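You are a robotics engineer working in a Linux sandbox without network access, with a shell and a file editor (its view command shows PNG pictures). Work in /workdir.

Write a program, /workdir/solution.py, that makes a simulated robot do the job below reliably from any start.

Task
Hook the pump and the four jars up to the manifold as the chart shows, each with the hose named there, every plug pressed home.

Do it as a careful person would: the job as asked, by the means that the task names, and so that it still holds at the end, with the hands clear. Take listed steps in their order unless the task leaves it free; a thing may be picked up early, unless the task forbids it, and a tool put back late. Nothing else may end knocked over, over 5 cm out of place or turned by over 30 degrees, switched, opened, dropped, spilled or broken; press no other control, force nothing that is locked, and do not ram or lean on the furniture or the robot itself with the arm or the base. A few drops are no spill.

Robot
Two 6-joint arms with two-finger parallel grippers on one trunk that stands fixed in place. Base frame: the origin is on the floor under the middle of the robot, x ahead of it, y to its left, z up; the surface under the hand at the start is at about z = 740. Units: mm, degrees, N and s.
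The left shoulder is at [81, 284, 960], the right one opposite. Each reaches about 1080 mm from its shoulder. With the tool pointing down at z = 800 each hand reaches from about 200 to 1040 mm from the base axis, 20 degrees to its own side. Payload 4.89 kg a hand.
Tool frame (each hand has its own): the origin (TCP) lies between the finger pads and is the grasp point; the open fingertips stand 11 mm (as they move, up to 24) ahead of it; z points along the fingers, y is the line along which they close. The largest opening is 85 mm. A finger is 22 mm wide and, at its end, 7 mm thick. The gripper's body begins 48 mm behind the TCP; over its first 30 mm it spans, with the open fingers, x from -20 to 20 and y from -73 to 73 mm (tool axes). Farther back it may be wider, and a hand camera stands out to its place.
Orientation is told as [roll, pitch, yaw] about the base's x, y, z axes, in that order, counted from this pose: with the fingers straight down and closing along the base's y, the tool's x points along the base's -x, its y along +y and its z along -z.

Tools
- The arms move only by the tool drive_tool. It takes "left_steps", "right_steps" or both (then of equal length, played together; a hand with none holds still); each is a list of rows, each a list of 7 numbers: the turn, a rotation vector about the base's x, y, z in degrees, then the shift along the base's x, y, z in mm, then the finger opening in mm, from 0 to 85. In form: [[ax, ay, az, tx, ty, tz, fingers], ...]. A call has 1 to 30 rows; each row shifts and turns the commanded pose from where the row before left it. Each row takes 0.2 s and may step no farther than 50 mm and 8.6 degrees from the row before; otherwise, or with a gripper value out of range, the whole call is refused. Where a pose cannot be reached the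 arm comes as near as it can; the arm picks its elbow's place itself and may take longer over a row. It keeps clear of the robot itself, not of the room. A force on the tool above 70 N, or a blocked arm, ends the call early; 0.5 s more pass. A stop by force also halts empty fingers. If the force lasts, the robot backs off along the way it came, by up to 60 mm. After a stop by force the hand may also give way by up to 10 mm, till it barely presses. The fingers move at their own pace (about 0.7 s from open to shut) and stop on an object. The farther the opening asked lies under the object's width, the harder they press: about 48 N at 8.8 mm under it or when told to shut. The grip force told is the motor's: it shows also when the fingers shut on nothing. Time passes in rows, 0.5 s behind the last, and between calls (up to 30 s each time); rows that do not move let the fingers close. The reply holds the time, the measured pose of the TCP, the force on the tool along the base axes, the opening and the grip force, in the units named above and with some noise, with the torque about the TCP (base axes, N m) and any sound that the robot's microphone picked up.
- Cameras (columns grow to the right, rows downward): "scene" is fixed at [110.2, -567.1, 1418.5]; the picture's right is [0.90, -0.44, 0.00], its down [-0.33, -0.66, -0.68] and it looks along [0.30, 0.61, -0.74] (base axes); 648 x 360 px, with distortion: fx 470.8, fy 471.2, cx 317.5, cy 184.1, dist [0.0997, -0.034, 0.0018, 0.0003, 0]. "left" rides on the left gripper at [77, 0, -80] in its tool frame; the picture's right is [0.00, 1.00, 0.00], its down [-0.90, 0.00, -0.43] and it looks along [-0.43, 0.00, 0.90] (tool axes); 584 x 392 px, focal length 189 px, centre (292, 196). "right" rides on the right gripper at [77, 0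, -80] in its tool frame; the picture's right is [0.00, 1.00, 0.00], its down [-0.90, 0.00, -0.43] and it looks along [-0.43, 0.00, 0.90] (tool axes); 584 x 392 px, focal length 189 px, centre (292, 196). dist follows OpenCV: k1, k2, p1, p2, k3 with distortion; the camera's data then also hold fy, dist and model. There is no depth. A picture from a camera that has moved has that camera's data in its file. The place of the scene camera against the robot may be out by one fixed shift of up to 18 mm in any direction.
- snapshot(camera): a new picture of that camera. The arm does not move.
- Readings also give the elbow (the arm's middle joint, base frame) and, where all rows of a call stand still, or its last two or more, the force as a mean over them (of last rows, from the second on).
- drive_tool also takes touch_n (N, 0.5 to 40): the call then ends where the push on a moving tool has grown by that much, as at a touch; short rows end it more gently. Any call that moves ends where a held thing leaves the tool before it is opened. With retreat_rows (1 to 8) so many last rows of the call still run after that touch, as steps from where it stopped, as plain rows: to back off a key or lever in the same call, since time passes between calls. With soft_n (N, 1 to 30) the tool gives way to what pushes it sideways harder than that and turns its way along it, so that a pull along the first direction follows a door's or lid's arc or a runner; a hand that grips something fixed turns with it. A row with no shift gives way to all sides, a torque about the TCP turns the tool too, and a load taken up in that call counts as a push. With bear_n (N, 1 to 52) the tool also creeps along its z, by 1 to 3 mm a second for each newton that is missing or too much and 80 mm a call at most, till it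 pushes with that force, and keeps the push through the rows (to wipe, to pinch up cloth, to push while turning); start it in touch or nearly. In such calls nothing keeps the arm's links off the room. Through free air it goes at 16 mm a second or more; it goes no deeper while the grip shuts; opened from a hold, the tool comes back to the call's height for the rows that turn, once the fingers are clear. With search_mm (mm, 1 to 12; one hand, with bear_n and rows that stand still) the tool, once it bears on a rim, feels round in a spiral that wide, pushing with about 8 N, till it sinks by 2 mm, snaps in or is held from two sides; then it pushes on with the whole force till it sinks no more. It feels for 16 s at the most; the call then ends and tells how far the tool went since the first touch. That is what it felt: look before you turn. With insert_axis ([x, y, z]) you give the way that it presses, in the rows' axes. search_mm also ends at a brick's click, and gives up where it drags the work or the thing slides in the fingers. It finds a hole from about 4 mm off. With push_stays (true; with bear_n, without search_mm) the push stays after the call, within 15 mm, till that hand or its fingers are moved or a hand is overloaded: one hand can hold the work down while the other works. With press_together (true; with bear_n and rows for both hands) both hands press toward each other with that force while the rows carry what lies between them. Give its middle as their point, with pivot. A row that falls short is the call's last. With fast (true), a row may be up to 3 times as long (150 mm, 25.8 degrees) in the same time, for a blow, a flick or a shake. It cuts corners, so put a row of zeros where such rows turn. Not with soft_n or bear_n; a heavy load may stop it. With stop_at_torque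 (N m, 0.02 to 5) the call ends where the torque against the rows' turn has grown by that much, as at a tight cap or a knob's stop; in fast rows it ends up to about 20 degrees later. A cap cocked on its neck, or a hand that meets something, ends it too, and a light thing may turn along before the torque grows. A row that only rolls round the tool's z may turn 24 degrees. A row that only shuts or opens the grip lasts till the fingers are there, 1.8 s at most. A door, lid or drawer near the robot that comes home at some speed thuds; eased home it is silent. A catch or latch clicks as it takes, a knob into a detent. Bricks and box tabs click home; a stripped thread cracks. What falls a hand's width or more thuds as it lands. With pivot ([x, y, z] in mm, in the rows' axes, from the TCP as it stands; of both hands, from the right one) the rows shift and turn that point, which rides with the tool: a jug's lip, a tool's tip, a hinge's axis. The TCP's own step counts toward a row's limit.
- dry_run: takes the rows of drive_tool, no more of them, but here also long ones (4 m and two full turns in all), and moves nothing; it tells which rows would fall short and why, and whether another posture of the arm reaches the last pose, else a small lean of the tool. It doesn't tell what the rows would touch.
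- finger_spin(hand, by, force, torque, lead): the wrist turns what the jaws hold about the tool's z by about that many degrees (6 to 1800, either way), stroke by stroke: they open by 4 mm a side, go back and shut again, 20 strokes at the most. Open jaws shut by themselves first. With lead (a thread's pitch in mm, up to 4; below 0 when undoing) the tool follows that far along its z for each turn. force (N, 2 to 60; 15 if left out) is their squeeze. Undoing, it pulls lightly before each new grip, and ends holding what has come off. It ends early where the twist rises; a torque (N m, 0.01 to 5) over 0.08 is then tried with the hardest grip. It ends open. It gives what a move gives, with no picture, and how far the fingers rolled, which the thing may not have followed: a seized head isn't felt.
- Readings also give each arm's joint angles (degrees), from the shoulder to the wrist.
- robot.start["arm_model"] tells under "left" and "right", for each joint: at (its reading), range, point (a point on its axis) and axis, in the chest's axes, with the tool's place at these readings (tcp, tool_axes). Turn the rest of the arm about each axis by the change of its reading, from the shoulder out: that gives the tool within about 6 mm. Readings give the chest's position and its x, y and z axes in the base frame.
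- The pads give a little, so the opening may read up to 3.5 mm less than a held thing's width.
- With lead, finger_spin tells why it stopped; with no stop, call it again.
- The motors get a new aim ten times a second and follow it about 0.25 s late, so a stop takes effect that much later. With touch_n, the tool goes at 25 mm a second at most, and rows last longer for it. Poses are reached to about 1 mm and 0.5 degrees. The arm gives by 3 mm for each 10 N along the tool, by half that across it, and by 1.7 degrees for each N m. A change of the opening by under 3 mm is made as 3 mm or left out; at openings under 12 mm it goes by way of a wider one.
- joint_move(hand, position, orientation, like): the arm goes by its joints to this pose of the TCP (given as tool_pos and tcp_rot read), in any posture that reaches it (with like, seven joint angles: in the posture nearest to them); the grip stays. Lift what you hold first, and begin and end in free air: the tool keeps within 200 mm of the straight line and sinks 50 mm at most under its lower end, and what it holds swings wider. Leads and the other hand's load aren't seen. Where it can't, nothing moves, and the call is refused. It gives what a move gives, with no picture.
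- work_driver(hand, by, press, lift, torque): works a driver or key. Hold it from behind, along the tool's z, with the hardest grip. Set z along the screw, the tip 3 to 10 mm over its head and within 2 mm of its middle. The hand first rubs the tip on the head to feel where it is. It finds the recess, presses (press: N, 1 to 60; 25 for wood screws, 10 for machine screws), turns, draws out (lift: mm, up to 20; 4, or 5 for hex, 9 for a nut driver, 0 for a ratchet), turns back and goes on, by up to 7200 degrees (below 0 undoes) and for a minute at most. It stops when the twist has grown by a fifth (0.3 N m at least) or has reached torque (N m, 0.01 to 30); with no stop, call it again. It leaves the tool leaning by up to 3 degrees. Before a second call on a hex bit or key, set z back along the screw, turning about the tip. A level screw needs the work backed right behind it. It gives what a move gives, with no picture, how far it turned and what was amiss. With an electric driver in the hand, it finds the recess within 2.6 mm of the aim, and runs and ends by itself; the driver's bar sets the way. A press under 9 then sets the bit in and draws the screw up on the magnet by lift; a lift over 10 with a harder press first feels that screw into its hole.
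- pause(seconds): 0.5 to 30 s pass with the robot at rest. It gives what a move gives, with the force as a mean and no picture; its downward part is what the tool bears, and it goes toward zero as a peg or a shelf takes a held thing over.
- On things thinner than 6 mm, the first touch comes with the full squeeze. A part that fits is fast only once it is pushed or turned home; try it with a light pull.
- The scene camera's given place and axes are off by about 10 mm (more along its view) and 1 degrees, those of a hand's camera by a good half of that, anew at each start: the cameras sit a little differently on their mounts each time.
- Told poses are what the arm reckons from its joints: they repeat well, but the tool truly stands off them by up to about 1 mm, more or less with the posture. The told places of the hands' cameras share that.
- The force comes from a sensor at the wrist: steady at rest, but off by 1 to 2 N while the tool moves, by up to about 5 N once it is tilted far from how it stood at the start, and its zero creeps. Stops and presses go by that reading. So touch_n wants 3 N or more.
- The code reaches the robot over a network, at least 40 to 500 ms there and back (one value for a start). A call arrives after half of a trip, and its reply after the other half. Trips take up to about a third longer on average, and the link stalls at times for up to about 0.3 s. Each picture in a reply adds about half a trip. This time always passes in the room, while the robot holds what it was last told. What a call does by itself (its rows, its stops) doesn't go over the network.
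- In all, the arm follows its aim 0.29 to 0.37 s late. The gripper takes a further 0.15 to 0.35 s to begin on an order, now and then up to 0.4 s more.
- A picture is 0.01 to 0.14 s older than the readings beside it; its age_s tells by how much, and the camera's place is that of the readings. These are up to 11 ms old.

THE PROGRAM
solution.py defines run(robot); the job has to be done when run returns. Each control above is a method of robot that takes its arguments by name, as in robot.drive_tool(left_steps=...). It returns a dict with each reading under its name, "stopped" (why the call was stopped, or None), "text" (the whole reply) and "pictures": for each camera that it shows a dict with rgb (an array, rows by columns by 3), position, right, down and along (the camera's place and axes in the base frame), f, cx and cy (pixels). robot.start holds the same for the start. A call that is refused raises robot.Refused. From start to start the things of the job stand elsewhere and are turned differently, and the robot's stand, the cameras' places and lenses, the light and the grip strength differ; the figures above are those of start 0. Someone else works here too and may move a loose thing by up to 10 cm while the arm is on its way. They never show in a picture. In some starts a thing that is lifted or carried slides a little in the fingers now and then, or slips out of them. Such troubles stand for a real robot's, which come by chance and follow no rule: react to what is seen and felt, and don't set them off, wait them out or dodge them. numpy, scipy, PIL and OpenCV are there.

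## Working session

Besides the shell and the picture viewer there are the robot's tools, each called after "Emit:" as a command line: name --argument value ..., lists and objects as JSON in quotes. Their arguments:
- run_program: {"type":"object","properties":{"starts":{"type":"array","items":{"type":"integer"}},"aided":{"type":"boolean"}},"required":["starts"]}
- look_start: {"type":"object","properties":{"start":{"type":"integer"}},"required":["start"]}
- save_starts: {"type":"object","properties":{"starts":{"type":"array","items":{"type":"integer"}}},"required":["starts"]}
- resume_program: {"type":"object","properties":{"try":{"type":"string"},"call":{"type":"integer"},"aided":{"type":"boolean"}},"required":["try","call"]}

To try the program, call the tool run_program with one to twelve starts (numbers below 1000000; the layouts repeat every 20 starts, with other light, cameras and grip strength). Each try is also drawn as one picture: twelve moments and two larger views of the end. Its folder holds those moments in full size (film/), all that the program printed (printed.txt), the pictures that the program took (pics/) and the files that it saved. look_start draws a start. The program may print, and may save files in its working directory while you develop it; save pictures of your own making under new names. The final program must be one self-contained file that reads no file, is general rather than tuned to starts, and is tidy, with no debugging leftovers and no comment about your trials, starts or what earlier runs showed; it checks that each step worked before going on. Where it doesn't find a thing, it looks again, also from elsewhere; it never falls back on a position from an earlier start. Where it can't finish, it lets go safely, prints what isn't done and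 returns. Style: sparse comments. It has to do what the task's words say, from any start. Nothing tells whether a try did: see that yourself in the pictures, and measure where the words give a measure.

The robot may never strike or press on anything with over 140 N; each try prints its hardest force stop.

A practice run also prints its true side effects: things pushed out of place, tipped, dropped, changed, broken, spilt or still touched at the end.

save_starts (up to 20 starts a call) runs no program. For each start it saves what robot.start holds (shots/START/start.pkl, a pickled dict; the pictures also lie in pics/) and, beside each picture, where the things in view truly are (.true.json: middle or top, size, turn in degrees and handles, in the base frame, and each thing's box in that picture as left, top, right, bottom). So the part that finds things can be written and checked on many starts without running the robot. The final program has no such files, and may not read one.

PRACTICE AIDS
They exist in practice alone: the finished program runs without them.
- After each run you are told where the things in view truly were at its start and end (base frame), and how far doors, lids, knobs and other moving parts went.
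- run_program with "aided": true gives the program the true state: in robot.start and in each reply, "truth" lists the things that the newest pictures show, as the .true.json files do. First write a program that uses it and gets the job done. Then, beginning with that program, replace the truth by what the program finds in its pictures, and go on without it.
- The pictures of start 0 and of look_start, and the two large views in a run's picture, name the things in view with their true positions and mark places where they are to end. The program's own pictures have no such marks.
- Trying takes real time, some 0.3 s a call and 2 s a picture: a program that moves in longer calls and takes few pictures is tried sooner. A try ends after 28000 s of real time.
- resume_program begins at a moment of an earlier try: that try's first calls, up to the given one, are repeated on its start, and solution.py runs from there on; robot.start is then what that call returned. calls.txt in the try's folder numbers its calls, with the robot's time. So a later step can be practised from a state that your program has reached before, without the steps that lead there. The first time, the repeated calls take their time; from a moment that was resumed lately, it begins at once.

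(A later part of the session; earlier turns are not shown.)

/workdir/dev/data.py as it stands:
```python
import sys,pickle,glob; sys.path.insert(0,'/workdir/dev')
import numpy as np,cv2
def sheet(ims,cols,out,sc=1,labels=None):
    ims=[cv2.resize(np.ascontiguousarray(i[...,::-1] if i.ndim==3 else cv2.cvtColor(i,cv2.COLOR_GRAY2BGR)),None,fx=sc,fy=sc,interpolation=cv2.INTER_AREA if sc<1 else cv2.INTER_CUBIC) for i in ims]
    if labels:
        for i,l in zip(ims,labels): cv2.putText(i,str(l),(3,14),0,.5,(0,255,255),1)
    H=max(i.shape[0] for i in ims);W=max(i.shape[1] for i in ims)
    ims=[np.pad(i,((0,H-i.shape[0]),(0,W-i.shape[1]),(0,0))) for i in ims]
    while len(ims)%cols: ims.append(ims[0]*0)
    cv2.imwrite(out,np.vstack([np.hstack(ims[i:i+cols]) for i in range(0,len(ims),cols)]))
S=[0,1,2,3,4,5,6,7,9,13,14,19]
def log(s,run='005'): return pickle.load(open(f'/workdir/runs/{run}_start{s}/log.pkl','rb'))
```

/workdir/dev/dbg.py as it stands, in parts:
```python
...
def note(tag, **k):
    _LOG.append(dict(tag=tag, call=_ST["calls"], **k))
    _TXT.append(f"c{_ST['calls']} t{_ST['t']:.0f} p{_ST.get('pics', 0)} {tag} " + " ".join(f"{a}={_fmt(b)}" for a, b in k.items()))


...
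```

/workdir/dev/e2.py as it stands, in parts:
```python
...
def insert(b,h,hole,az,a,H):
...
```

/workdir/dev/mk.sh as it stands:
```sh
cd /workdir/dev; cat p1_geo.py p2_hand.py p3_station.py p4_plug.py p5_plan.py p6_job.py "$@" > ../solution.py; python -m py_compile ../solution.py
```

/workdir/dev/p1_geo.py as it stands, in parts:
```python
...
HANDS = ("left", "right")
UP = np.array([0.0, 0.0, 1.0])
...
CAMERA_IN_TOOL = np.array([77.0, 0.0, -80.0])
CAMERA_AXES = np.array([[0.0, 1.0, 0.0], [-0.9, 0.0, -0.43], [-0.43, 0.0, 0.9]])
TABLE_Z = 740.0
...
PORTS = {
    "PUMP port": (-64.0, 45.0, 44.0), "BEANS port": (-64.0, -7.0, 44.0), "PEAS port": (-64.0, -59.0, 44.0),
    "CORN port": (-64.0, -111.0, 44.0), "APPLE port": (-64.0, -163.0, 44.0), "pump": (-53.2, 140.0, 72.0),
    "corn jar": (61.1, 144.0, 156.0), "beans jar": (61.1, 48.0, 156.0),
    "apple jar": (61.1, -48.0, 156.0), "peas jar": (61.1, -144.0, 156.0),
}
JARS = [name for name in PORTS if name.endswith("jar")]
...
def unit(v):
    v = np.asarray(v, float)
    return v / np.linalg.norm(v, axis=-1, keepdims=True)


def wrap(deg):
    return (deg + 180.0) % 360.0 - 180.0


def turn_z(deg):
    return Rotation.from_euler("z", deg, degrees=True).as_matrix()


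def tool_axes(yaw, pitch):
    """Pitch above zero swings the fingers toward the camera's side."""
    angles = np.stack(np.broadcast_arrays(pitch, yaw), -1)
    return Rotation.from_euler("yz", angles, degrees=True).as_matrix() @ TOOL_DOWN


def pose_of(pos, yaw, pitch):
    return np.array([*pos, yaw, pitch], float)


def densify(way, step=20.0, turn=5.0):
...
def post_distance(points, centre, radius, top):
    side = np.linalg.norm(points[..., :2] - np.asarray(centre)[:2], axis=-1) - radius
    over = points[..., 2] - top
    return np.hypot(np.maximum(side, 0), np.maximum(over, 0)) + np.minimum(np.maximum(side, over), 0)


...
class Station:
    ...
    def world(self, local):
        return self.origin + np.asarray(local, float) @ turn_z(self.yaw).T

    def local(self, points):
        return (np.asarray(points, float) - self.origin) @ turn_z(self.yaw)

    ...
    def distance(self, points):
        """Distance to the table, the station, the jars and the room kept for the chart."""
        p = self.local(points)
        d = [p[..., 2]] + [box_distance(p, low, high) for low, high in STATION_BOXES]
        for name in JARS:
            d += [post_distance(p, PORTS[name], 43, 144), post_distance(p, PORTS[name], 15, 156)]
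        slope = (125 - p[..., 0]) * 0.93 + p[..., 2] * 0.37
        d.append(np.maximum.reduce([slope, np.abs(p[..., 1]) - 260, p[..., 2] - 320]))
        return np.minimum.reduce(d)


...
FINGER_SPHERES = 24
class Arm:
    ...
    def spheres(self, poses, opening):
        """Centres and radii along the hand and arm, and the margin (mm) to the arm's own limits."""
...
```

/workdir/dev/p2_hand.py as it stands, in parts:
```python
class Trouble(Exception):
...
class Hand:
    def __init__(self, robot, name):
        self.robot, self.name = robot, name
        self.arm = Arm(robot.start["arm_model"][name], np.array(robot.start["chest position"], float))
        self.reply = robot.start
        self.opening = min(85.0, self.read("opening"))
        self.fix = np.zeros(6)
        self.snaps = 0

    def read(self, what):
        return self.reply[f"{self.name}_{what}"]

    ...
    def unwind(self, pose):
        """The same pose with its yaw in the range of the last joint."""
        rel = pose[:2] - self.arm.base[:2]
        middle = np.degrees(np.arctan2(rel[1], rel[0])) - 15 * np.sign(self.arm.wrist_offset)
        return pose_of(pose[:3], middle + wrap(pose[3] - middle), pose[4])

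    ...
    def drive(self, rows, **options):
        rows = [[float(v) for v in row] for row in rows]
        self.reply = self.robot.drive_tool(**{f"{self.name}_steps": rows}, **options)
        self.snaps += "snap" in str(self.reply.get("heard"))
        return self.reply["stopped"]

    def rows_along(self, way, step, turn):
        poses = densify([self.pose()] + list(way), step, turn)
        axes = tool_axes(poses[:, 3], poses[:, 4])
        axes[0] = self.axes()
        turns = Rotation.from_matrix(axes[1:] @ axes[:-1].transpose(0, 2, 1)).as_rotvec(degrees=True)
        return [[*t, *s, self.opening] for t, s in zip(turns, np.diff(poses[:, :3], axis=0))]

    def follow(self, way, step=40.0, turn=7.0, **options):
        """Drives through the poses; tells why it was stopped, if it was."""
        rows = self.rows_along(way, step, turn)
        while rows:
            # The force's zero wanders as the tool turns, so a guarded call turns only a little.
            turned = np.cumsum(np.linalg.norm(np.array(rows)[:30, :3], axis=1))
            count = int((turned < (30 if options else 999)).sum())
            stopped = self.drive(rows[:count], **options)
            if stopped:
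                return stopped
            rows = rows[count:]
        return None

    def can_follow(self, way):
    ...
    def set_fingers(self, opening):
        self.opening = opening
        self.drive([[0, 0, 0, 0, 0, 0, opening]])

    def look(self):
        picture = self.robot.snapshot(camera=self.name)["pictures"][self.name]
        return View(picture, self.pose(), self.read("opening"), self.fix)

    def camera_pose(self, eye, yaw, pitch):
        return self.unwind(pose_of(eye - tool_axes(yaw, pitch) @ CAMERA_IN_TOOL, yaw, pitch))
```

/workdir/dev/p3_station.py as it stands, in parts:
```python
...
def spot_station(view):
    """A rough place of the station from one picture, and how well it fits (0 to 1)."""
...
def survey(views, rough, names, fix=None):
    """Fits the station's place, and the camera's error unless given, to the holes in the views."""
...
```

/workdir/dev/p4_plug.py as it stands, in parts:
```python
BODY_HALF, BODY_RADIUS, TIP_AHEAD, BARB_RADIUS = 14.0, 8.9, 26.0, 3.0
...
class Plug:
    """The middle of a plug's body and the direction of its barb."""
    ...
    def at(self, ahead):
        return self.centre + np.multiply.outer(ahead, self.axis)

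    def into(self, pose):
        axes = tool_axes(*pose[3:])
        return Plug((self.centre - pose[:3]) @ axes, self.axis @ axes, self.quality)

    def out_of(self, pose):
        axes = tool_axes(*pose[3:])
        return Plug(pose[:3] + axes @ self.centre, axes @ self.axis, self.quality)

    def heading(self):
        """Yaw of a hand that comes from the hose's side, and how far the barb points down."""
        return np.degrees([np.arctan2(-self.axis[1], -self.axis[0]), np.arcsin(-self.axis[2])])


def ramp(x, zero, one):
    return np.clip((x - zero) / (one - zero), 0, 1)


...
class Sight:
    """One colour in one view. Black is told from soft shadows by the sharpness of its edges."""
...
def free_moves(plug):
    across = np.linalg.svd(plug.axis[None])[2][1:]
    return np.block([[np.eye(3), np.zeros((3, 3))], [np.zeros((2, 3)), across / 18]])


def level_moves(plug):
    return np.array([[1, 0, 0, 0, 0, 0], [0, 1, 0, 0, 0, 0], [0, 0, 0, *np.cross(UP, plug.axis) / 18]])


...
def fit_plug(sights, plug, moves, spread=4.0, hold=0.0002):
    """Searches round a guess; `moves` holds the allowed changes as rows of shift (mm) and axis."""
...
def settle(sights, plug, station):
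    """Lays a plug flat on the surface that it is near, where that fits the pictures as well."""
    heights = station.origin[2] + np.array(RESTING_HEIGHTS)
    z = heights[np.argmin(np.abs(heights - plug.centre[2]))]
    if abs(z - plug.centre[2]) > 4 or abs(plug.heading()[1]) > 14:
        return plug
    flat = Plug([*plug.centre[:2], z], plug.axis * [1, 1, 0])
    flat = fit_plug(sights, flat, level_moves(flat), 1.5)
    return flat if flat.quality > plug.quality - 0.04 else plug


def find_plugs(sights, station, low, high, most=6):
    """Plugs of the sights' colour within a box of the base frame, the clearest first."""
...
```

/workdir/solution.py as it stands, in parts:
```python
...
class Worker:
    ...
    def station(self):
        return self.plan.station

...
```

View /tmp/a.png

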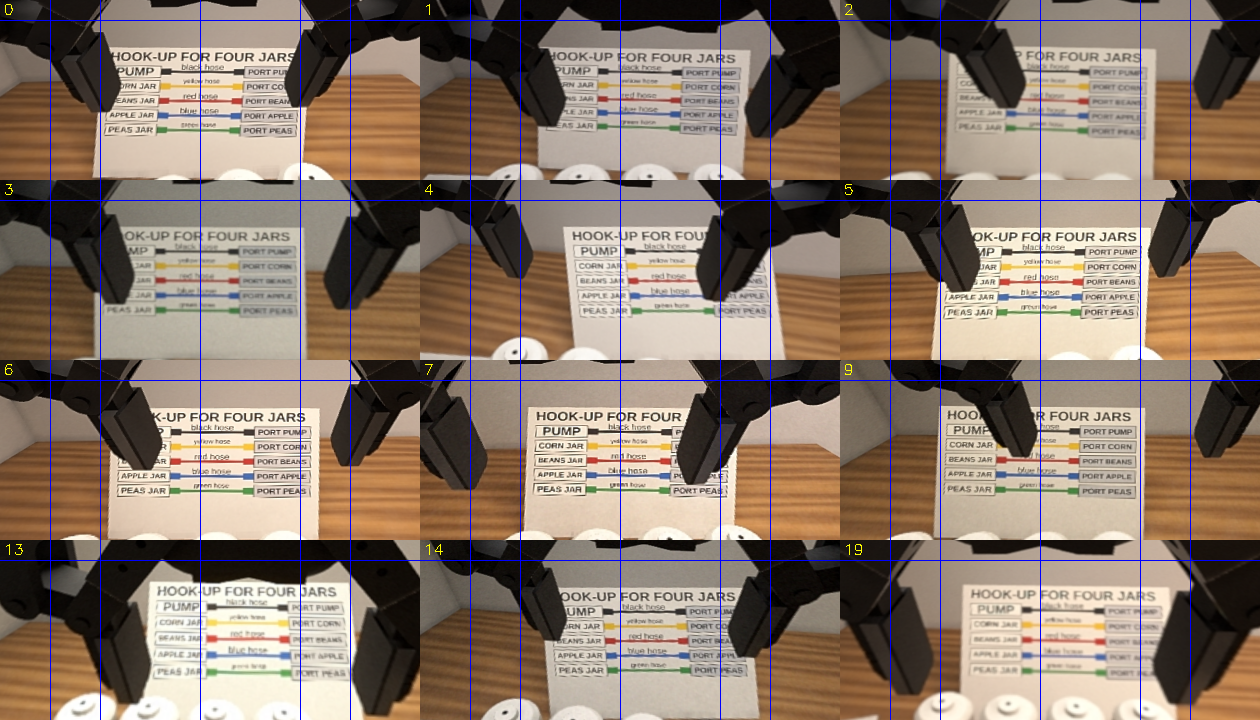

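```bash
cd /workdir/dev; python - <<'E'
s=open('p1_geo.py').read()
s=s.replace('''        slope = (125 - p[..., 0]) * 0.93 + p[..., 2] * 0.37
        d.append(np.maximum.reduce([slope, np.abs(p[..., 1]) - 260, p[..., 2] - 320]))''','''        slope = (120 - p[..., 0]) * 0.876 + p[..., 2] * 0.482
        d.append(np.maximum.reduce([slope, np.abs(p[..., 1] + 40) - 300, p[..., 2] - 285]))''')
s=s.replace('''def turn_z(deg):''','''def azimuth(v):
    return np.degrees(np.arctan2(v[..., 1], v[..., 0]))


def turn_z(deg):''')
s=s.replace("np.degrees(np.arctan2(rel[1], rel[0]))","azimuth(rel)")
open('p1_geo.py','w').write(s)
s=open('p2_hand.py').read()
s=s.replace('''        rel = pose[:2] - self.arm.base[:2]
        middle = np.degrees(np.arctan2(rel[1], rel[0])) -''','''        middle = azimuth(pose[:3] - self.arm.base) -''')
s=s.replace('''        rows = self.rows_along(way, step, turn)
        while rows:
            # The force's zero wanders as the tool turns, so a guarded call turns only a little.
            turned = np.cumsum(np.linalg.norm(np.array(rows)[:30, :3], axis=1))
            count = int((turned < (30 if options else 999)).sum())
            stopped = self.drive(rows[:count], **options)
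            if stopped:
                return stopped
            rows = rows[count:]
''','''        rows = self.rows_along(way, step, turn)
        for i in range(0, len(rows), 30):
            stopped = self.drive(rows[i:i + 30], **options)
            if stopped:
                return stopped
''')
open('p2_hand.py','w').write(s)
s=open('p4_plug.py').read()
a=s.index('    def heading(self)'); b=s.index('\ndef ramp')
s=s[:a]+'''    def dip(self, yaw=None):
        """How far the barb points down, as a hand with this yaw meets it; by default from the hose's side."""
        yaw = azimuth(-self.axis) if yaw is None else yaw
        return np.degrees(np.arctan2(-self.axis[2], -self.axis @ turn_z(yaw)[:, 0]))

'''+s[b:]
s=s.replace("abs(plug.heading()[1]) > 14","abs(plug.dip()) > 14")
open('p4_plug.py','w').write(s)
E
cat > p5_plan.py <<'E'


GAPE = 29.0
WITHDRAWAL = 85.0


def held_plug(tilt):
    """Where a plug lies in the tool's frame when the fingers lean by `tilt` and just clear its support."""
    a = np.radians(tilt)
    along, above = np.array([np.cos(a), 0, np.sin(a)]), np.array([np.sin(a), 0, -np.cos(a)])
    return Plug(np.array([-11, 0, 23.7]) + along * (22 * np.cos(a) - 9.5) + above * 6.5, along)


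def tilt_of(held):
    return np.degrees(np.arctan2(held.axis[2], held.axis[0]))


def raised(pose, by):
    return pose + [0, 0, by, 0, 0]


def backed(pose, by):
    return pose_of(pose[:3] + turn_z(pose[3]) @ [-by, 0, 0.3 * by], *pose[3:])


def poised(grasp, tilt, by):
    """The pose from which the fingers come down on a plug, square to its axis."""
    return pose_of(grasp[:3] - by * tool_axes(grasp[3], grasp[4] - tilt)[:, 2], *grasp[3:])


def seated_plug(station, port):
    return Plug(station.port(port) + BODY_HALF * UP, -UP)


class Hose:
    """What is known of one hose: the ports that it is seated in and where a loose plug of it was last."""

    def __init__(self, colour, length, hand, ports):
        self.colour, self.length, self.hand, self.ports = colour, length, hand, ports
        self.seated, self.loose, self.carried = [], None, False

    def open_ports(self):
        return [port for port in self.ports if port not in self.seated]

    def other_end(self, station):
        return station.port(self.seated[0]) if self.seated else self.loose.centre

    def arch(self, station):
        """Points along the curve in which the hose is likely to stand."""
        ends = [seated_plug(station, port) for port in self.seated]
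        if len(ends) == 1 and not self.carried:
            ends.append(self.loose)
        if len(ends) < 2:
            return np.zeros((0, 3))
        t = np.linspace(0, 1, 30)[:, None]
        for handle in range(20, 320, 20):
            a, b = (end.at(-np.array([BODY_HALF, BODY_HALF + handle])) for end in ends)
            curve = (1 - t) ** 3 * a[0] + 3 * t * (1 - t) * ((1 - t) * a[1] + t * b[1]) + t ** 3 * b[0]
            if np.linalg.norm(np.diff(curve, axis=0), axis=1).sum() > self.length:
                break
        return curve


class Planner:
    """Chooses one hand's poses and ways round the station and the hoses as they stand now."""

    def __init__(self, hand, station, hoses):
        self.hand, self.station = hand, station
        self.tops = [station.port(port) + 45 * UP for hose in hoses for port in hose.seated]
        self.arches = cKDTree(np.concatenate([hose.arch(station) for hose in hoses] + [[1e4 * UP]]))

    def room(self, poses, opening=GAPE):
        """For each pose, the room of the fingers, of the rest of the arm, to its limits and to the hoses."""
        centres, radii, margin = self.hand.arm.spheres(np.array(poses), opening)
        gap = np.minimum.reduce([self.station.distance(centres)]
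                                + [post_distance(centres, top, 9.5, top[2]) for top in self.tops]) - radii
        hoses = self.arches.query(centres, distance_upper_bound=150)[0] - radii
        return gap[:, :FINGER_SPHERES].min(1), gap[:, FINGER_SPHERES:].min(1), margin, hoses.min(1)

    def cramp(self, poses):
        """A cost for working at these poses; infinite where there is no room."""
        fingers, arm, margin, _ = (v.min() for v in self.room(poses))
        if fingers < -2 or arm < 3 or margin < 0:
            return np.inf
        return max(20 - arm, 0) * 2 + max(40 - margin, 0) * 0.7

    def holding(self, held, plug, yaw):
        pitch = tilt_of(held) - plug.dip(yaw)
        return self.hand.unwind(pose_of(plug.centre - tool_axes(yaw, pitch) @ held.centre, yaw, pitch))

    def seats(self, held, hose, port):
        """Costs and poses for seating a held plug, the best first.

        The jars are loose and light, so the hand must not end up inside the hose's arch: the hose is
        to lead sideways or away from it, and a jar that closes an arch is met along the row of jars.
        """
        lead = azimuth(hose.other_end(self.station) - self.station.port(port))
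        liked = -100 * self.hand.side if port in JARS and hose.seated else 0
        options = []
        for turn in range(-120, 121, 10):
            seat = self.holding(held, seated_plug(self.station, port), self.station.yaw + turn)
            cost = self.cramp([seat, raised(seat, 30), raised(seat, 70), backed(seat, 40), backed(seat, WITHDRAWAL)])
            options.append((cost + 0.4 * max(abs(wrap(lead - seat[3])) - 95, 0) + 0.2 * abs(turn - liked), seat))
        return sorted((o for o in options if o[0] < np.inf), key=lambda o: o[0])

    def grasps(self, plug, hose, port):
        """Costs, tilts and yaws for taking a plug, the best first; those that can't seat it come last."""
        options = []
        for tilt in range(0, 66, 5):
            seats = self.seats(held_plug(tilt), hose, port) if tilt >= 25 else []
            for turn in range(-180, 180, 10):
                yaw = azimuth(-plug.axis) + turn
                skew = abs(plug.axis @ turn_z(yaw)[:, 1])
                if skew < 0.2 and abs(tilt - plug.dip(yaw)) < 70:
                    grasp = self.holding(held_plug(tilt), plug, yaw)
                    cost = self.cramp([grasp, raised(grasp, 30), raised(grasp, 60), poised(grasp, tilt, 45)])
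                    cost += 0.6 * abs(tilt - 52) + 150 * skew + 0.05 * abs(grasp[3])
                    options.append((cost + (seats[0][0] if seats else 500), tilt, yaw))
        return sorted(o for o in options if o[0] < np.inf)

    def vantages(self, target):
        """Three poses, well apart and clear of the hoses, from which the camera sees the target."""
        x, y, height, turn, pitch = np.array(list(itertools.product(
            range(-150, 101, 50), range(-150, 151, 50), (200, 250, 310, 380, 450), (0, -40, 40, -80, 80),
            (10, -10)))).T
        eyes = np.stack([target[0] + x, target[1] + y, TABLE_Z + height], -1)
        axes = tool_axes(self.station.yaw + turn, pitch)
        poses = np.column_stack([eyes - axes @ CAMERA_IN_TOOL, self.station.yaw + turn, pitch])
        aside, down, along = CAMERA_AXES @ np.einsum("nij,ni->jn", axes, target - eyes)
        aimed = (np.abs(aside) < 0.4 * along) & (down < 0.1 * along) & (down > -0.45 * along)
        eyes, poses, turn = eyes[aimed], poses[aimed], turn[aimed]
        fingers, arm, margin, hoses = self.room(poses, 85)
        cost = np.linalg.norm(eyes - target, axis=1) + 0.6 * np.abs(turn) + 4 * np.maximum(60 - hoses, 0)
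        cost[(np.minimum(fingers, arm) < 25) | (margin < 25)] = np.inf
        chosen = [cost.argmin()]
        away = eyes[:, :2] - eyes[chosen[0], :2]
        chosen.append(np.where(np.linalg.norm(away, axis=1) > 99, cost, np.inf).argmin())
        across = unit(away[chosen[1]] + 1e-6)[::-1] * [1, -1]
        chosen.append(np.where(np.abs(away @ across) > 69, cost, np.inf).argmin())
        return [self.hand.unwind(poses[i]) for i in chosen if cost[i] < np.inf]

    def tether(self, poses, hose):
        """A cost for pulling a carried hose taut, winding it round the hand or taking it off the table."""
        lead = hose.other_end(self.station) - poses[:, :3]
        span = np.linalg.norm(lead, axis=1)
        taut = max(span.max() - max(hose.length - 90, span[0], span[-1]), 0)
        wound = np.abs(np.unwrap(wrap(azimuth(lead) - poses[:, 3]), period=360)).max()
        ahead = self.station.local(poses[:, :3])[:, 0]
        return 8 * taut + 4 * max(wound - 150, 0) * bool(hose.seated) + 3 * max(min(-130, ahead[0]) - ahead.min(), 0)

    def ways(self, goal, hose=None):
        """Ways from the hand's pose to the goal that keep clear, the best first."""
        start = self.hand.pose()
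        ways = [[goal]]
        heights = [z for z in TABLE_Z + np.arange(90, 490, 55) if z > min(start[2], goal[2])]
        for top in [max(start[2], goal[2])] + heights:
            first, last = raised(start, max(top - start[2], 0)), raised(goal, max(top - goal[2], 0))
            ways += [[first, goal], [last, goal], [first, last, goal]]
            for ahead, share, turned in itertools.product((0, -60, 90), (0.0, 0.5, 1.0), (0.0, 0.5, 1.0)):
                middle = first + (last - first) * [share, share, share, turned, turned] + [ahead, 0, 0, 0, 0]
                ways.append([first, middle, last, goal])

        def length(way):
            steps = np.diff([start] + way, axis=0)
            return np.linalg.norm(steps * [1, 1, 1, 1.5, 1.5], axis=1).sum()

        ends = self.room([start, goal], self.hand.opening)
        wanted = [min(want, v.min() - 2) for want, v in zip((38 if hose else 18, 18, 5), ends)]
        rated = []
        for way in sorted(ways, key=length):
            if sum(cost < length(way) for cost, _ in rated) > 5:
                break
            poses = densify([start] + way)
            fingers, arm, margin, hoses = self.room(poses, self.hand.opening)
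            if all(v.min() >= want for v, want in zip((fingers, arm, margin), wanted)):
                cost = 2 * np.maximum(40 - hoses, 0).sum() + np.maximum(30 - np.minimum(arm, margin), 0).sum()
                rated.append((length(way) + cost + (self.tether(poses, hose) if hose else 0), way))
        return [way for _, way in sorted(rated, key=lambda r: r[0])]
E
sed -i 's/        self.robot, self.name = robot, name/&\n        self.side = 1 if name == "left" else -1/' p2_hand.py
cat > p6_job.py <<'E'


# The chart: each hose's colour, length, nearer hand and the two ports that it joins, in working order.
CHART = [
    ("black", 330, "left", ("pump", "PUMP port")),
    ("yellow", 470, "left", ("corn jar", "CORN port")),
    ("red", 470, "right", ("BEANS port", "beans jar")),
    ("blue", 470, "right", ("APPLE port", "apple jar")),
    ("green", 470, "right", ("PEAS port", "peas jar")),
]
PARKS = {"left": pose_of([400, 700, 1120], 0, 0), "right": pose_of([420, -420, 1120], 0, 0)}
FINGER_EDGE = np.array([9.3, 0.0, 22.0])
GIVE = np.array([0.1, 0.1, 0.36])
TAPS = [(0, 0), (3, 0), (-3, 0), (6, 0), (-6, 0), (0, 3), (0, -3), (9, 0), (-9, 0)]


class Worker:
    """One hand at work, with the station as this hand's camera has measured it."""

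    def __init__(self, hand, hoses):
        self.hand, self.hoses = hand, hoses
        self.station, self.held, self.source = None, None, None

    def plan(self):
        return Planner(self.hand, self.station, self.hoses)

    def travel(self, goal, hose=None):
        for way in self.plan().ways(goal, hose)[:8]:
            if self.hand.can_follow(way):
                note("travel", way=way)
                stopped = self.hand.follow(way, *((18.0, 5.0) if hose else (35.0, 7.0)))
                if stopped:
                    raise Trouble(f"the {self.hand.name} hand was {stopped}")
                return
        raise Trouble(f"the {self.hand.name} hand has no way to {np.round(goal[:3])}")

    def look_from(self, poses):
        views = []
        for pose in poses:
            try:
                self.travel(pose)
            except Trouble:
                continue
            if self.hand.opening < 85:
                self.hand.set_fingers(85.0)
            views.append(self.hand.look())
        return views

    def calibrate(self, rough):
        self.station, side = rough, self.hand.side
        poses = [self.hand.camera_pose(rough.world(eye), rough.yaw + yaw, pitch) for eye, yaw, pitch in (
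            ((-60, side * 110, 320), -side * 60, -10), ((0, side * 60, 330), -side * 90, 15),
            ((-70, 0, 340), 0, -5), ((-170, 0, 300), 0, -28), ((-60, -side * 110, 320), side * 60, -10))]
        views = self.look_from(pose for pose in poses if self.plan().cramp([pose]) < np.inf)
        self.station, self.hand.fix, sightings = survey(views, rough, list(PORTS))
        note("calibrated", n=len(sightings), views=len(views), origin=self.station.origin, yaw=self.station.yaw, fix=self.hand.fix)

    def find(self, hose):
        """The hose's loose plugs, the one to take first, and the sights that show them."""
        side = self.hand.side
        places = [self.station.world([x, side * y, 16])
                  for x, y in ((-120, 340), (-70, 170), (40, 330), (-120, 490), (-70, -40))]
        if hose.loose is not None:
            places.insert(0, np.append(hose.loose.centre[:2], TABLE_Z + 16))
        seats = [seated_plug(self.station, port).centre for port in hose.seated]
        for place in places:
            sights = [Sight(view, hose.colour) for view in self.look_from(self.plan().vantages(place))]
            if len(sights) < 2:
                continue
            plugs = find_plugs(sights, self.station, place - [170, 170, 12], place + [170, 170, 110])
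            note("found", colour=hose.colour, plugs=[(self.station.local(p.centre), azimuth(-p.axis), p.dip(), p.quality) for p in plugs[:3]])
            plugs = [p for p in plugs if p.quality > 0.45 and all(np.linalg.norm(p.centre - s) > 15 for s in seats)]
            if plugs:
                plugs = plugs[:2 - len(seats)]
                return sorted(plugs, key=lambda p: abs(self.station.local(p.centre)[1])), sights
        raise Trouble(f"no loose {hose.colour} plug is to be seen")

    def pick(self, hose, port, attempt):
        hand = self.hand
        plugs, sights = self.find(hose)
        plug, hose.loose = plugs[0], plugs[-1]
        plan = self.plan()
        grasps = plan.grasps(plug, hose, port)
        if not grasps:
            raise Trouble(f"there is no room to take the {hose.colour} plug")
        _, tilt, yaw = grasps[min(attempt, len(grasps) - 1)]
        note("grasp", best=grasps[0], tilt=tilt)
        hand.set_fingers(GAPE if attempt % 2 == 0 else 24.0)
        self.travel(poised(plan.holding(held_plug(tilt), plug, yaw), tilt, 45))

        close = Sight(hand.look(), hose.colour)
        flat = abs(plug.dip()) < 0.1
        again = fit_plug([close], plug, level_moves(plug) if flat else free_moves(plug), 3.0, 0.0002 if flat else 0.002)
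        note("pregrasp", d=again.centre - plug.centre, turn=wrap(azimuth(again.axis) - azimuth(plug.axis)), dip=again.dip(), q=again.quality)
        if again.quality < 0.4 or np.linalg.norm(again.centre - plug.centre) > 7:
            raise Trouble(f"the {hose.colour} plug has moved")
        if flat:
            plug, yaw = again, yaw + wrap(azimuth(again.axis) - azimuth(plug.axis))
        else:
            plug = fit_plug([close, close] + sights, plug, free_moves(plug), 2.0)

        grasp = plan.holding(held_plug(tilt), plug, yaw)
        hand.follow([poised(grasp, tilt, 24), grasp], step=8, touch_n=5)
        note("down", miss=hand.pose() - grasp)
        if np.linalg.norm(hand.pose()[:3] - grasp[:3]) > 3.5:
            raise Trouble(f"the fingers met something beside the {hose.colour} plug")
        self.held, self.source = Plug(plug.into(hand.pose()).centre * [1, 0, 1], held_plug(tilt).axis), grasp
        hand.set_fingers(0.0)
        hose.carried = True
        self.check_grip(hose, "closed")
        hand.follow([raised(grasp, 45)], step=12)

    def holds(self):
        return self.held is not None and 13.5 < self.hand.read("opening") < 21.5

    def check_grip(self, hose, tag):
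        if not self.holds():
            raise Trouble(f"the {hose.colour} plug isn't in the fingers")
        pose = self.hand.pose()
        sight = Sight(self.hand.look(), hose.colour)
        plug = self.held.out_of(pose)
        seen = fit_plug([sight], plug, np.array([[*plug.axis, 0, 0, 0]]), 4.0)
        note(tag, colour=hose.colour, opening=self.hand.read("opening"), slid=(seen.centre - plug.centre) @ plug.axis, q=seen.quality, held=(self.held.centre, self.held.axis))

    def push(self, rest, limit, lowest):
        """Pushes straight down in steps of force, till a snap, the limit or the lowest height."""
        hand, snaps = self.hand, self.hand.snaps
        for _ in range(12):
            force = hand.force() - rest
            if force[2] > limit or hand.pose()[2] < lowest or (hand.snaps > snaps and force[2] > 20):
                break
            more = np.clip(limit + 6 - force[2], 7, 12)
            if hand.drive([[0, 0, 0, *GIVE * (force * [1, 1, 0] - more * UP), hand.opening]]):
                break
            note("press", off=hand.pose()[:3] - [0, 0, lowest], f=hand.force() - rest, heard=hand.reply.get("heard"))

    def ease(self, rest):
        self.hand.drive([[0, 0, 0, *GIVE * (self.hand.force() - rest - 2 * UP), self.hand.opening]])

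    def enter(self, seat, rest):
        """Feels for the port: on its rim the barb stays put under a light push, in its mouth it sinks."""
        hand = self.hand
        for ahead, aside in TAPS:
            aim = pose_of(seat[:3] + turn_z(seat[3]) @ [ahead, aside, 0], *seat[3:])
            here = hand.pose()
            level = max(here[2], seat[2] + 12) + (5 if ahead or aside else 0)
            hand.follow([raised(here, level - here[2]), raised(aim, level - aim[2])], step=12)
            hand.follow([raised(aim, -8)], step=2, touch_n=5)
            touched, snaps = hand.pose()[2], hand.snaps
            note("touch", tap=(ahead, aside), off=hand.pose() - seat, f=hand.force() - rest)
            self.push(rest, 13, touched - 12)
            if not self.holds():
                break
            if hand.snaps > snaps or touched - hand.pose()[2] > 1.9:
                return touched
            self.ease(rest)
        return None

    def press_shoulder(self, port):
        """Presses a standing plug home with the fingertips on either side of its hose."""
        hand = self.hand
        yaw, pitch = hand.pose()[3:]
        top = self.station.port(port) + 2 * BODY_HALF * UP
        home = pose_of(top - tool_axes(yaw, pitch) @ FINGER_EDGE, yaw, pitch)
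        hand.follow([raised(home, 15)], step=12)
        hand.set_fingers(10.0)
        rest = hand.force()
        hand.follow([home], step=2, touch_n=6)
        note("shoulder", off=hand.pose() - home)
        self.push(rest, 54, home[2] - 5)
        self.ease(rest)
        hand.follow([raised(home, 8)])
        hand.set_fingers(GAPE)

    def seat(self, hose, port):
        hand = self.hand
        seats = self.plan().seats(self.held, hose, port)
        if not seats:
            raise Trouble(f"the {hose.colour} plug must be taken another way")
        seat = seats[0][1]
        note("seat", port=port, turn=seat[3] - self.station.yaw, pitch=seat[4], cost=seats[0][0])
        self.travel(raised(seat, 62), hose)
        self.check_grip(hose, "over")
        if hand.follow([raised(seat, 24)], step=8, touch_n=7):
            raise Trouble(f"something is in the way over the {port}")
        rest, snaps = hand.force(), hand.snaps
        touched = self.enter(seat, rest)
        if touched is None:
            raise Trouble(f"the {hose.colour} plug doesn't find the {port}")
        if hand.snaps == snaps:
            self.push(rest, 29, touched - 12)
        self.ease(rest)
        hand.set_fingers(GAPE)
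        self.held, hose.carried = None, False
        if hand.snaps == snaps:
            self.press_shoulder(port)
        stopped = hand.follow([backed(hand.pose(), WITHDRAWAL)], step=10, touch_n=4)
        hand.look()
        note("seated", port=port, stopped=stopped, snapped=hand.snaps > snaps)
        if hand.snaps == snaps:
            hose.loose = seated_plug(self.station, port)
            raise Trouble(f"the {hose.colour} plug didn't snap into the {port}")
        hose.seated.append(port)
        hose.loose = Plug(hose.loose.centre, unit(hose.loose.centre - self.station.port(port)) * [1, 1, 0] - 0.4 * UP)

    def let_go(self, hose):
        """Lays a held plug back where it was taken, and lifts the open hand."""
        hand = self.hand
        if self.holds():
            try:
                hand.follow([raised(hand.pose(), 35)], step=8, touch_n=8)
                self.travel(raised(self.source, 45), hose)
            except Trouble:
                pass
            hand.follow([raised(hand.pose(), self.source[2] - hand.pose()[2])], step=8, touch_n=5)
        if self.held is not None and hose.seated:
            hose.loose = self.held.out_of(hand.pose())
        self.held, hose.carried = None, False
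        hand.set_fingers(GAPE)
        hand.follow([raised(hand.pose(), 45)], step=10, touch_n=5)

    def hook_up(self, hose):
        failures = 0
        while hose.open_ports() and failures < 4:
            port = hose.open_ports()[0]
            try:
                self.pick(hose, port, failures)
                self.seat(hose, port)
            except Trouble as trouble:
                note("TROUBLE", text=str(trouble))
                failures += 1
                self.let_go(hose)


def run(robot):
    hoses = [Hose(*line) for line in CHART]
    left, right = (Worker(Hand(robot, name), hoses) for name in HANDS)
    left.hand.follow([PARKS["left"]])
    right.hand.follow([right.hand.camera_pose(np.array([330, 180, 1200.0]), 0, -12)])
    rough, score = spot_station(right.hand.look())
    right.calibrate(rough)
    right.travel(PARKS["right"])
    left.calibrate(right.station)
    for worker in (left, right):
        for hose in hoses:
            if hose.hand == worker.hand.name:
                worker.hook_up(hose)
        if worker is right:
            right.look_from([right.hand.camera_pose(right.station.world(e), right.station.yaw + y, p) for e, y, p in (((-130, -150, 450), 30, -5), ((-170, 0, 450), 0, -10))])
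        worker.travel(PARKS[worker.hand.name])
    print([(h.colour, h.open_ports()) for h in hoses if h.open_ports()], sum("TROUBLE" in t for t in _TXT))
E
sh mk.sh dbg.py; cat > t_plan.py <<'E'
from data import *
import time
exec(''.join(open(f'/workdir/dev/{p}.py').read() for p in ('p1_geo','p2_hand','p3_station','p4_plug','p5_plan','p6_job')))
FIX=pickle.load(open('/tmp/fix.pkl','rb'))
class R: pass
for s in S:
    r=R(); r.start=pickle.load(open(f'/workdir/shots/{s}/start.pkl','rb')); hoses=[Hose(*l) for l in CHART]; out=[]; t=time.time()
    L=log(s)
    for hose in hoses:
        h=Hand(r,hose.hand); fix,o,yaw=FIX[s,h.name]; st=Station(o,yaw)
        T=np.unique([t['centre'] for l in L for t in l['truth'] if t['name']==hose.colour+' hose plug'],axis=0)
        T=sorted(T,key=lambda c:abs(st.local(c)[1])); ax=unit(np.cross(T[0]-T[1],UP)); ax*=-np.sign(ax[0])
        hose.loose=Plug(T[1],ax)
        for i,port in enumerate(hose.ports):
            p=Plug(T[i],turn_z(-h.side*50*i)@ax); pl=Planner(h,st,hoses); g=pl.grasps(p,hose,port)
            se=pl.seats(held_plug(g[0][1]),hose,port)
            out.append(f"{g[0][1]}/{se[0][1][3]-yaw:.0f}/{g[0][0]:.0f}" if se else 'NONE'); hose.seated.append(port)
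    print(s,o[:2].round(),' '.join(out),round(time.time()-t,1))
E
python t_plan.py
```

```text
0 [439. 173.] 50/50/11 40/20/14 50/30/8 50/-0/4 50/-0/11 50/110/5 50/-0/14 50/120/10 50/-0/13 45/100/6 2.5
1 [485. 219.] 50/50/24 35/30/19 50/30/7 45/0/7 50/0/10 50/110/6 50/0/12 50/120/11 40/-0/15 40/100/10 2.5
2 [443. 325.] 50/80/39 40/60/36 55/40/10 50/30/10 50/-0/7 50/110/6 50/0/7 50/120/11 45/-0/9 45/100/9 2.6
3 [477. 223.] 30/50/35 40/40/18 50/40/9 50/0/4 50/-0/8 50/110/5 50/-0/10 50/120/10 50/-0/8 40/100/9 2.5
4 [442. 175.] 55/50/36 40/30/15 50/40/10 50/0/3 50/0/9 50/110/6 50/0/11 50/120/11 40/-0/14 40/100/10 2.5
5 [451. 224.] 50/60/24 40/40/18 50/30/9 50/-0/4 50/-0/9 50/110/6 50/-0/10 50/120/11 40/-0/14 40/100/10 2.5
6 [443. 274.] 50/80/45 35/50/24 50/40/9 50/20/7 50/-0/7 50/110/6 50/-0/8 50/120/11 50/0/9 45/100/7 2.5
7 [493. 125.] 25/30/55 35/10/15 50/40/10 50/-0/4 50/0/9 50/110/6 50/0/11 50/120/11 40/0/14 40/100/10 2.6
9 [430. 323.] 50/80/56 40/60/46 55/40/10 50/30/10 50/-0/8 50/110/6 50/0/9 50/120/11 40/0/12 40/100/10 2.6
13 [594. 274.] 50/40/10 40/30/15 50/40/10 50/0/3 50/-0/9 50/100/7 50/0/11 50/120/11 45/-0/12 45/100/7 2.5
14 [443. 225.] 50/70/41 40/40/18 50/40/9 50/10/6 50/0/9 50/110/6 50/-0/10 50/120/11 50/-0/12 45/100/7 2.5
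19 [592. 175.] 50/20/6 40/10/11 50/30/10 50/-0/3 50/-0/8 50/110/5 50/0/9 50/120/11 45/0/9 40/100/9 2.6
```

Emit:
run_program --starts '[0,2,4,7,9,13]' --aided true

```text
start 0: the program ran to its end; ended at 724 s after 423 calls; force stops 0; side effects: none; picture: runs/010_start0/film.png
truly, at the start (base frame, mm): black hose middle [397.0, 460.0, 753.0]; black hose plug middle [292.0, 472.0, 756.0], turned 40.0 degrees; black hose plug middle [294.0, 434.0, 756.0], turned -34.0 degrees; yellow hose middle [426.0, 537.0, 752.0]; yellow hose plug middle [288.0, 548.0, 756.0], turned 17.0 degrees; yellow hose plug middle [290.0, 510.0, 756.0], turned -10.0 degrees; red hose middle [425.0, -212.0, 752.0]; red hose plug middle [291.0, -173.0, 756.0], turned 1.0 degrees; red hose plug middle [286.0, -211.0, 756.0], turned -18.0 degrees; blue hose middle [413.0, -290.0, 752.0]; blue hose plug middle [280.0, -250.0, 756.0], turned 2.0 degrees; blue hose plug middle [274.0, -288.0, 756.0], turned -22.0 degrees; green hose middle [437.0, -134.0, 752.0]; green hose plug middle [303.0, -96.0, 756.0], turned 5.0 degrees; green hose plug middle [297.0, -133.0, 756.0], turned -19.0 degrees; corn jar with adapter middle [489.0, 321.0, 825.0], turned -86.0 degrees
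truly, at the end (base frame, mm): black hose middle [367.0, 254.0, 904.0]; black hose plug middle [372.0, 213.0, 792.0], turned -126.0 degrees; black hose plug middle [376.0, 308.0, 820.0], turned -125.0 degrees; yellow hose middle [408.0, 207.0, 917.0]; yellow hose plug middle [384.0, 57.0, 792.0], turned 124.0 degrees; yellow hose plug middle [490.0, 321.0, 904.0], turned -144.0 degrees; red hose middle [393.0, 221.0, 961.0]; red hose plug middle [376.0, 161.0, 792.0], turned -175.0 degrees; blue hose middle [483.0, 108.0, 881.0]; blue hose plug middle [388.0, 5.0, 792.0], turned -176.0 degrees; green hose middle [472.0, 95.0, 899.0]; green hose plug middle [380.0, 109.0, 792.0], turned -176.0 degrees; green hose plug middle [511.0, 34.0, 904.0], turned -11.0 degrees; long hose board middle [401.0, -209.0, 744.0], turned -99.0 degrees
[] 0

start 2: the program ran to its end; ended at 743 s after 547 calls; force stops 0; side effects: none; picture: runs/010_start2/film.png
truly, at the start (base frame, mm): black hose middle [419.0, 601.0, 753.0]; black hose plug middle [315.0, 617.0, 756.0], turned 38.0 degrees; black hose plug middle [316.0, 579.0, 756.0], turned -36.0 degrees; yellow hose middle [451.0, 677.0, 752.0]; yellow hose plug middle [313.0, 693.0, 756.0], turned 15.0 degrees; yellow hose plug middle [314.0, 655.0, 756.0], turned -12.0 degrees; red hose middle [455.0, -32.0, 752.0]; red hose plug middle [316.0, -23.0, 756.0], turned 14.0 degrees; red hose plug middle [318.0, -61.0, 756.0], turned -6.0 degrees; blue hose middle [460.0, -111.0, 752.0]; blue hose plug middle [321.0, -101.0, 756.0], turned 14.0 degrees; blue hose plug middle [324.0, -139.0, 756.0], turned -9.0 degrees; green hose middle [449.0, 47.0, 752.0]; green hose plug middle [310.0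, 55.0, 756.0], turned 17.0 degrees; green hose plug middle [313.0, 17.0, 756.0], turned -7.0 degrees; peas jar with adapter middle [504.0, 181.0, 825.0], turned -90.0 degrees
truly, at the end (base frame, mm): black hose middle [394.0, 403.0, 908.0]; black hose plug middle [379.0, 370.0, 792.0], turned 38.0 degrees; black hose plug middle [390.0, 465.0, 821.0], turned -100.0 degrees; yellow hose middle [407.0, 363.0, 931.0]; yellow hose plug middle [379.0, 214.0, 792.0], turned 150.0 degrees; yellow hose plug middle [504.0, 469.0, 904.0], turned -138.0 degrees; red hose middle [455.0, -28.0, 754.0]; red hose plug middle [318.0, -27.0, 756.0], turned -105.0 degrees; red hose plug middle [318.0, -61.0, 756.0], turned -52.0 degrees; blue hose middle [394.0, 262.0, 942.0]; blue hose plug middle [379.0, 162.0, 792.0], turned 180.0 degrees; blue hose plug middle [504.0, 277.0, 904.0], turned -2.0 degrees; green hose middle [448.0, 52.0, 752.0]; green hose plug middle [311.0, 50.0, 756.0], turned -178.0 degrees; green hose plug middle [313.0, 17.0, 756.0], turned -34.0 degrees; short hose board middle [429.0, 639.0, 744.0], turned -89.0 degrees
[('red', ['BEANS port', 'beans jar']), ('green', ['PEAS port', 'peas jar'])] 8

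start 4: the program ran to its end; ended at 603 s after 423 calls; force stops 0; side effects: none; picture: runs/010_start4/film.png
truly, at the start (base frame, mm): black hose middle [399.0, 452.0, 753.0]; black hose plug middle [294.0, 460.0, 756.0], turned 43.0 degrees; black hose plug middle [298.0, 422.0, 756.0], turned -31.0 degrees; yellow hose middle [424.0, 531.0, 752.0]; yellow hose plug middle [285.0, 535.0, 756.0], turned 20.0 degrees; yellow hose plug middle [289.0, 497.0, 756.0], turned -7.0 degrees; red hose middle [416.0, -176.0, 752.0]; red hose plug middle [278.0, -156.0, 756.0], turned 9.0 degrees; red hose plug middle [278.0, -194.0, 756.0], turned -10.0 degrees; blue hose middle [415.0, -255.0, 752.0]; blue hose plug middle [277.0, -234.0, 756.0], turned 10.0 degrees; blue hose plug middle [277.0, -272.0, 756.0], turned -14.0 degrees; green hose middle [417.0, -97.0, 752.0]; green hose plug middle [279.0, -78.0, 756.0], turned 13.0 degrees; green hose plug middle [279.0, -116.0, 756.0], turned -11.0 degrees; peas jar with adapter middle [504.0, 31.0, 825.0], turned -90.0 degrees
truly, at the end (base frame, mm): black hose middle [366.0, 271.0, 902.0]; black hose plug middle [379.0, 220.0, 792.0], turned -121.0 degrees; black hose plug middle [390.0, 315.0, 820.0], turned -129.0 degrees; yellow hose middle [406.0, 224.0, 909.0]; yellow hose plug middle [379.0, 64.0, 792.0], turned 121.0 degrees; yellow hose plug middle [504.0, 319.0, 904.0], turned -138.0 degrees; red hose middle [442.0, 242.0, 952.0]; red hose plug middle [379.0, 168.0, 793.0], turned -180.0 degrees; red hose plug middle [504.0, 222.0, 904.0], turned -39.0 degrees; blue hose middle [409.0, 135.0, 909.0]; blue hose plug middle [379.0, 12.0, 792.0], turned -180.0 degrees;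 green hose middle [433.0, 131.0, 958.0]; green hose plug middle [379.0, 116.0, 792.0], turned -180.0 degrees; green hose plug middle [504.0, 31.0, 904.0], turned -21.0 degrees; short hose board middle [405.0, 491.0, 744.0], turned -84.0 degrees; long hose board middle [392.0, -176.0, 744.0], turned -91.0 degrees
[] 0

start 7: the program ran to its end; ended at 697 s after 387 calls; force stops 0; side effects: none; picture: runs/010_start7/film.png
truly, at the start (base frame, mm): black hose middle [445.0, 387.0, 753.0]; black hose plug middle [340.0, 403.0, 756.0], turned 39.0 degrees; black hose plug middle [341.0, 365.0, 756.0], turned -36.0 degrees; yellow hose middle [476.0, 464.0, 752.0]; yellow hose plug middle [338.0, 479.0, 756.0], turned 15.0 degrees; yellow hose plug middle [339.0, 441.0, 756.0], turned -12.0 degrees; red hose middle [475.0, -232.0, 752.0]; red hose plug middle [337.0, -207.0, 756.0], turned 7.0 degrees; red hose plug middle [336.0, -245.0, 756.0], turned -13.0 degrees; blue hose middle [471.0, -312.0, 752.0]; blue hose plug middle [334.0, -285.0, 756.0], turned 8.0 degrees; blue hose plug middle [332.0, -323.0, 756.0], turned -16.0 degrees; green hose middle [478.0, -153.0, 752.0]; green hose plug middle [341.0, -129.0, 756.0], turned 11.0 degrees; green hose plug middle [339.0, -167.0, 756.0], turned -13.0 degrees; peas jar with adapter middle [554.0, -19.0, 825.0], turned -90.0 degrees
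truly, at the end (base frame, mm): black hose middle [428.0, 219.0, 901.0]; black hose plug middle [429.0, 170.0, 792.0], turned -170.0 degrees; black hose plug middle [440.0, 265.0, 820.0], turned -151.0 degrees; yellow hose middle [459.0, 171.0, 921.0]; yellow hose plug middle [429.0, 14.0, 792.0], turned 121.0 degrees; yellow hose plug middle [554.0, 269.0, 904.0], turned -138.0 degrees; red hose middle [490.0, 202.0, 937.0]; red hose plug middle [429.0, 118.0, 793.0], turned -180.0 degrees; red hose plug middle [554.0, 173.0, 904.0], turned -70.0 degrees; blue hose middle [458.0, 85.0, 909.0]; blue hose plug middle [429.0, -38.0, 792.0], turned -180.0 degrees; blue hose plug middle [554.0, 77.0, 905.0], turned 0.0 degrees; green hose middle [481.0, 80.0, 959.0]; green hose plug middle [429.0, 66.0, 792.0], turned 179.0 degrees; green hose plug middle [554.0, -19.0, 904.0], turned -21.0 degrees; long hose board middle [450.0, -231.0, 744.0], turned -93.0 degrees
[] 0

start 9: the program ran to its end; ended at 693 s after 636 calls; force stops 0; side effects: none; picture: runs/010_start9/film.png
truly, at the start (base frame, mm): black hose middle [402.0, 595.0, 753.0]; black hose plug middle [297.0, 609.0, 756.0], turned 40.0 degrees; black hose plug middle [299.0, 571.0, 756.0], turned -35.0 degrees; yellow hose middle [432.0, 673.0, 752.0]; yellow hose plug middle [293.0, 685.0, 756.0], turned 16.0 degrees; yellow hose plug middle [295.0, 647.0, 756.0], turned -11.0 degrees; red hose middle [436.0, -34.0, 752.0]; red hose plug middle [298.0, -11.0, 756.0], turned 8.0 degrees; red hose plug middle [297.0, -49.0, 756.0], turned -11.0 degrees; blue hose middle [434.0, -113.0, 752.0]; blue hose plug middle [296.0, -89.0, 756.0], turned 9.0 degrees; blue hose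 plug middle [295.0, -127.0, 756.0], turned -15.0 degrees; green hose middle [438.0, 45.0, 752.0]; green hose plug middle [300.0, 67.0, 756.0], turned 12.0 degrees; green hose plug middle [299.0, 29.0, 756.0], turned -12.0 degrees; peas jar with adapter middle [493.0, 179.0, 825.0], turned -90.0 degrees
truly, at the end (base frame, mm): black hose middle [364.0, 406.0, 908.0]; black hose plug middle [366.0, 367.0, 792.0], turned -48.0 degrees; black hose plug middle [377.0, 462.0, 821.0], turned -99.0 degrees; yellow hose middle [397.0, 355.0, 935.0]; yellow hose plug middle [368.0, 211.0, 792.0], turned 149.0 degrees; yellow hose plug middle [490.0, 467.0, 904.0], turned -139.0 degrees; red hose middle [436.0, -26.0, 754.0]; red hose plug middle [299.0, -8.0, 756.0], turned -119.0 degrees; red hose plug middle [297.0, -49.0, 756.0], turned -59.0 degrees; blue hose middle [379.0, 261.0, 939.0]; blue hose plug middle [368.0, 159.0, 792.0], turned -179.0 degrees; blue hose plug middle [492.0, 276.0, 904.0], turned 0.0 degrees; green hose middle [437.0, 51.0, 752.0]; green hose plug middle [301.0, 70.0, 756.0], turned 119.0 degrees; green hose plug middle [299.0, 29.0, 756.0], turned -27.0 degrees; short hose board middle [410.0, 634.0, 744.0], turned -87.0 degrees
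[('red', ['BEANS port', 'beans jar']), ('green', ['PEAS port', 'peas jar'])] 10

start 13: the program ran to its end; ended at 1232 s after 734 calls; force stops 0; side effects: vac stand tipped; vac jar corn tipped; vac jar beans tipped; vac jar apple tipped; vac stand on the floor; vac jar beans on the floor; picture: runs/010_start13/film.png
truly, at the start (base frame, mm): black hose middle [581.0, 581.0, 753.0]; black hose plug middle [476.0, 573.0, 756.0], turned 52.0 degrees; black hose plug middle [485.0, 536.0, 756.0], turned -23.0 degrees; yellow hose middle [594.0, 663.0, 752.0]; yellow hose plug middle [456.0, 647.0, 756.0], turned 28.0 degrees; yellow hose plug middle [466.0, 610.0, 756.0], turned 1.0 degrees; red hose middle [571.0, -86.0, 752.0]; red hose plug middle [433.0, -67.0, 756.0], turned 9.0 degrees; red hose plug middle [433.0, -105.0, 756.0], turned -10.0 degrees; blue hose middle [570.0, -165.0, 752.0]; blue hose plug middle [433.0, -145.0, 756.0], turned 10.0 degrees; blue hose plug middle [432.0, -183.0, 756.0], turned -14.0 degrees; green hose middle [571.0, -7.0, 752.0]; green hose plug middle [433.0, 11.0, 756.0], turned 13.0 degrees; green hose plug middle [433.0, -27.0, 756.0], turned -11.0 degrees; corn jar with adapter middle [654.0, 419.0, 825.0], turned -90.0 degrees
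truly, at the end (base frame, mm): yellow hose middle [692.0, 298.0, 760.0]; yellow hose plug middle [532.0, 148.0, 750.0], turned -142.0 degrees; yellow hose plug middle [652.0, 487.0, 783.0], turned 65.0 degrees; red hose middle [625.0, 193.0, 747.0]; red hose plug middle [531.0, 303.0, 748.0], turned -156.0 degrees; red hose plug middle [521.0, 275.0, 748.0], turned 133.0 degrees; blue hose middle [584.0, 27.0, 754.0]; blue hose plug middle [481.0, 180.0, 750.0], turned 138.0 degrees; blue hose plug middle [464.0, -138.0, 756.0], turned 51.0 degrees; green hose middle [649.0, 195.0, 751.0]; green hose plug middle [511.0, 241.0, 749.0], turned 171.0 degrees; green hose plug middle [523.0, 217.0, 749.0], turned 157.0 degrees; corn jar with adapter middle [580.0, 519.0, 782.0], turned 67.0 degrees; short hose board middle [563.0, 811.0, 744.0], turned -72.0 degrees
[('yellow', ['CORN port']), ('red', ['BEANS port', 'beans jar']), ('blue', ['APPLE port', 'apple jar']), ('green', ['PEAS port', 'peas jar'])] 16
```

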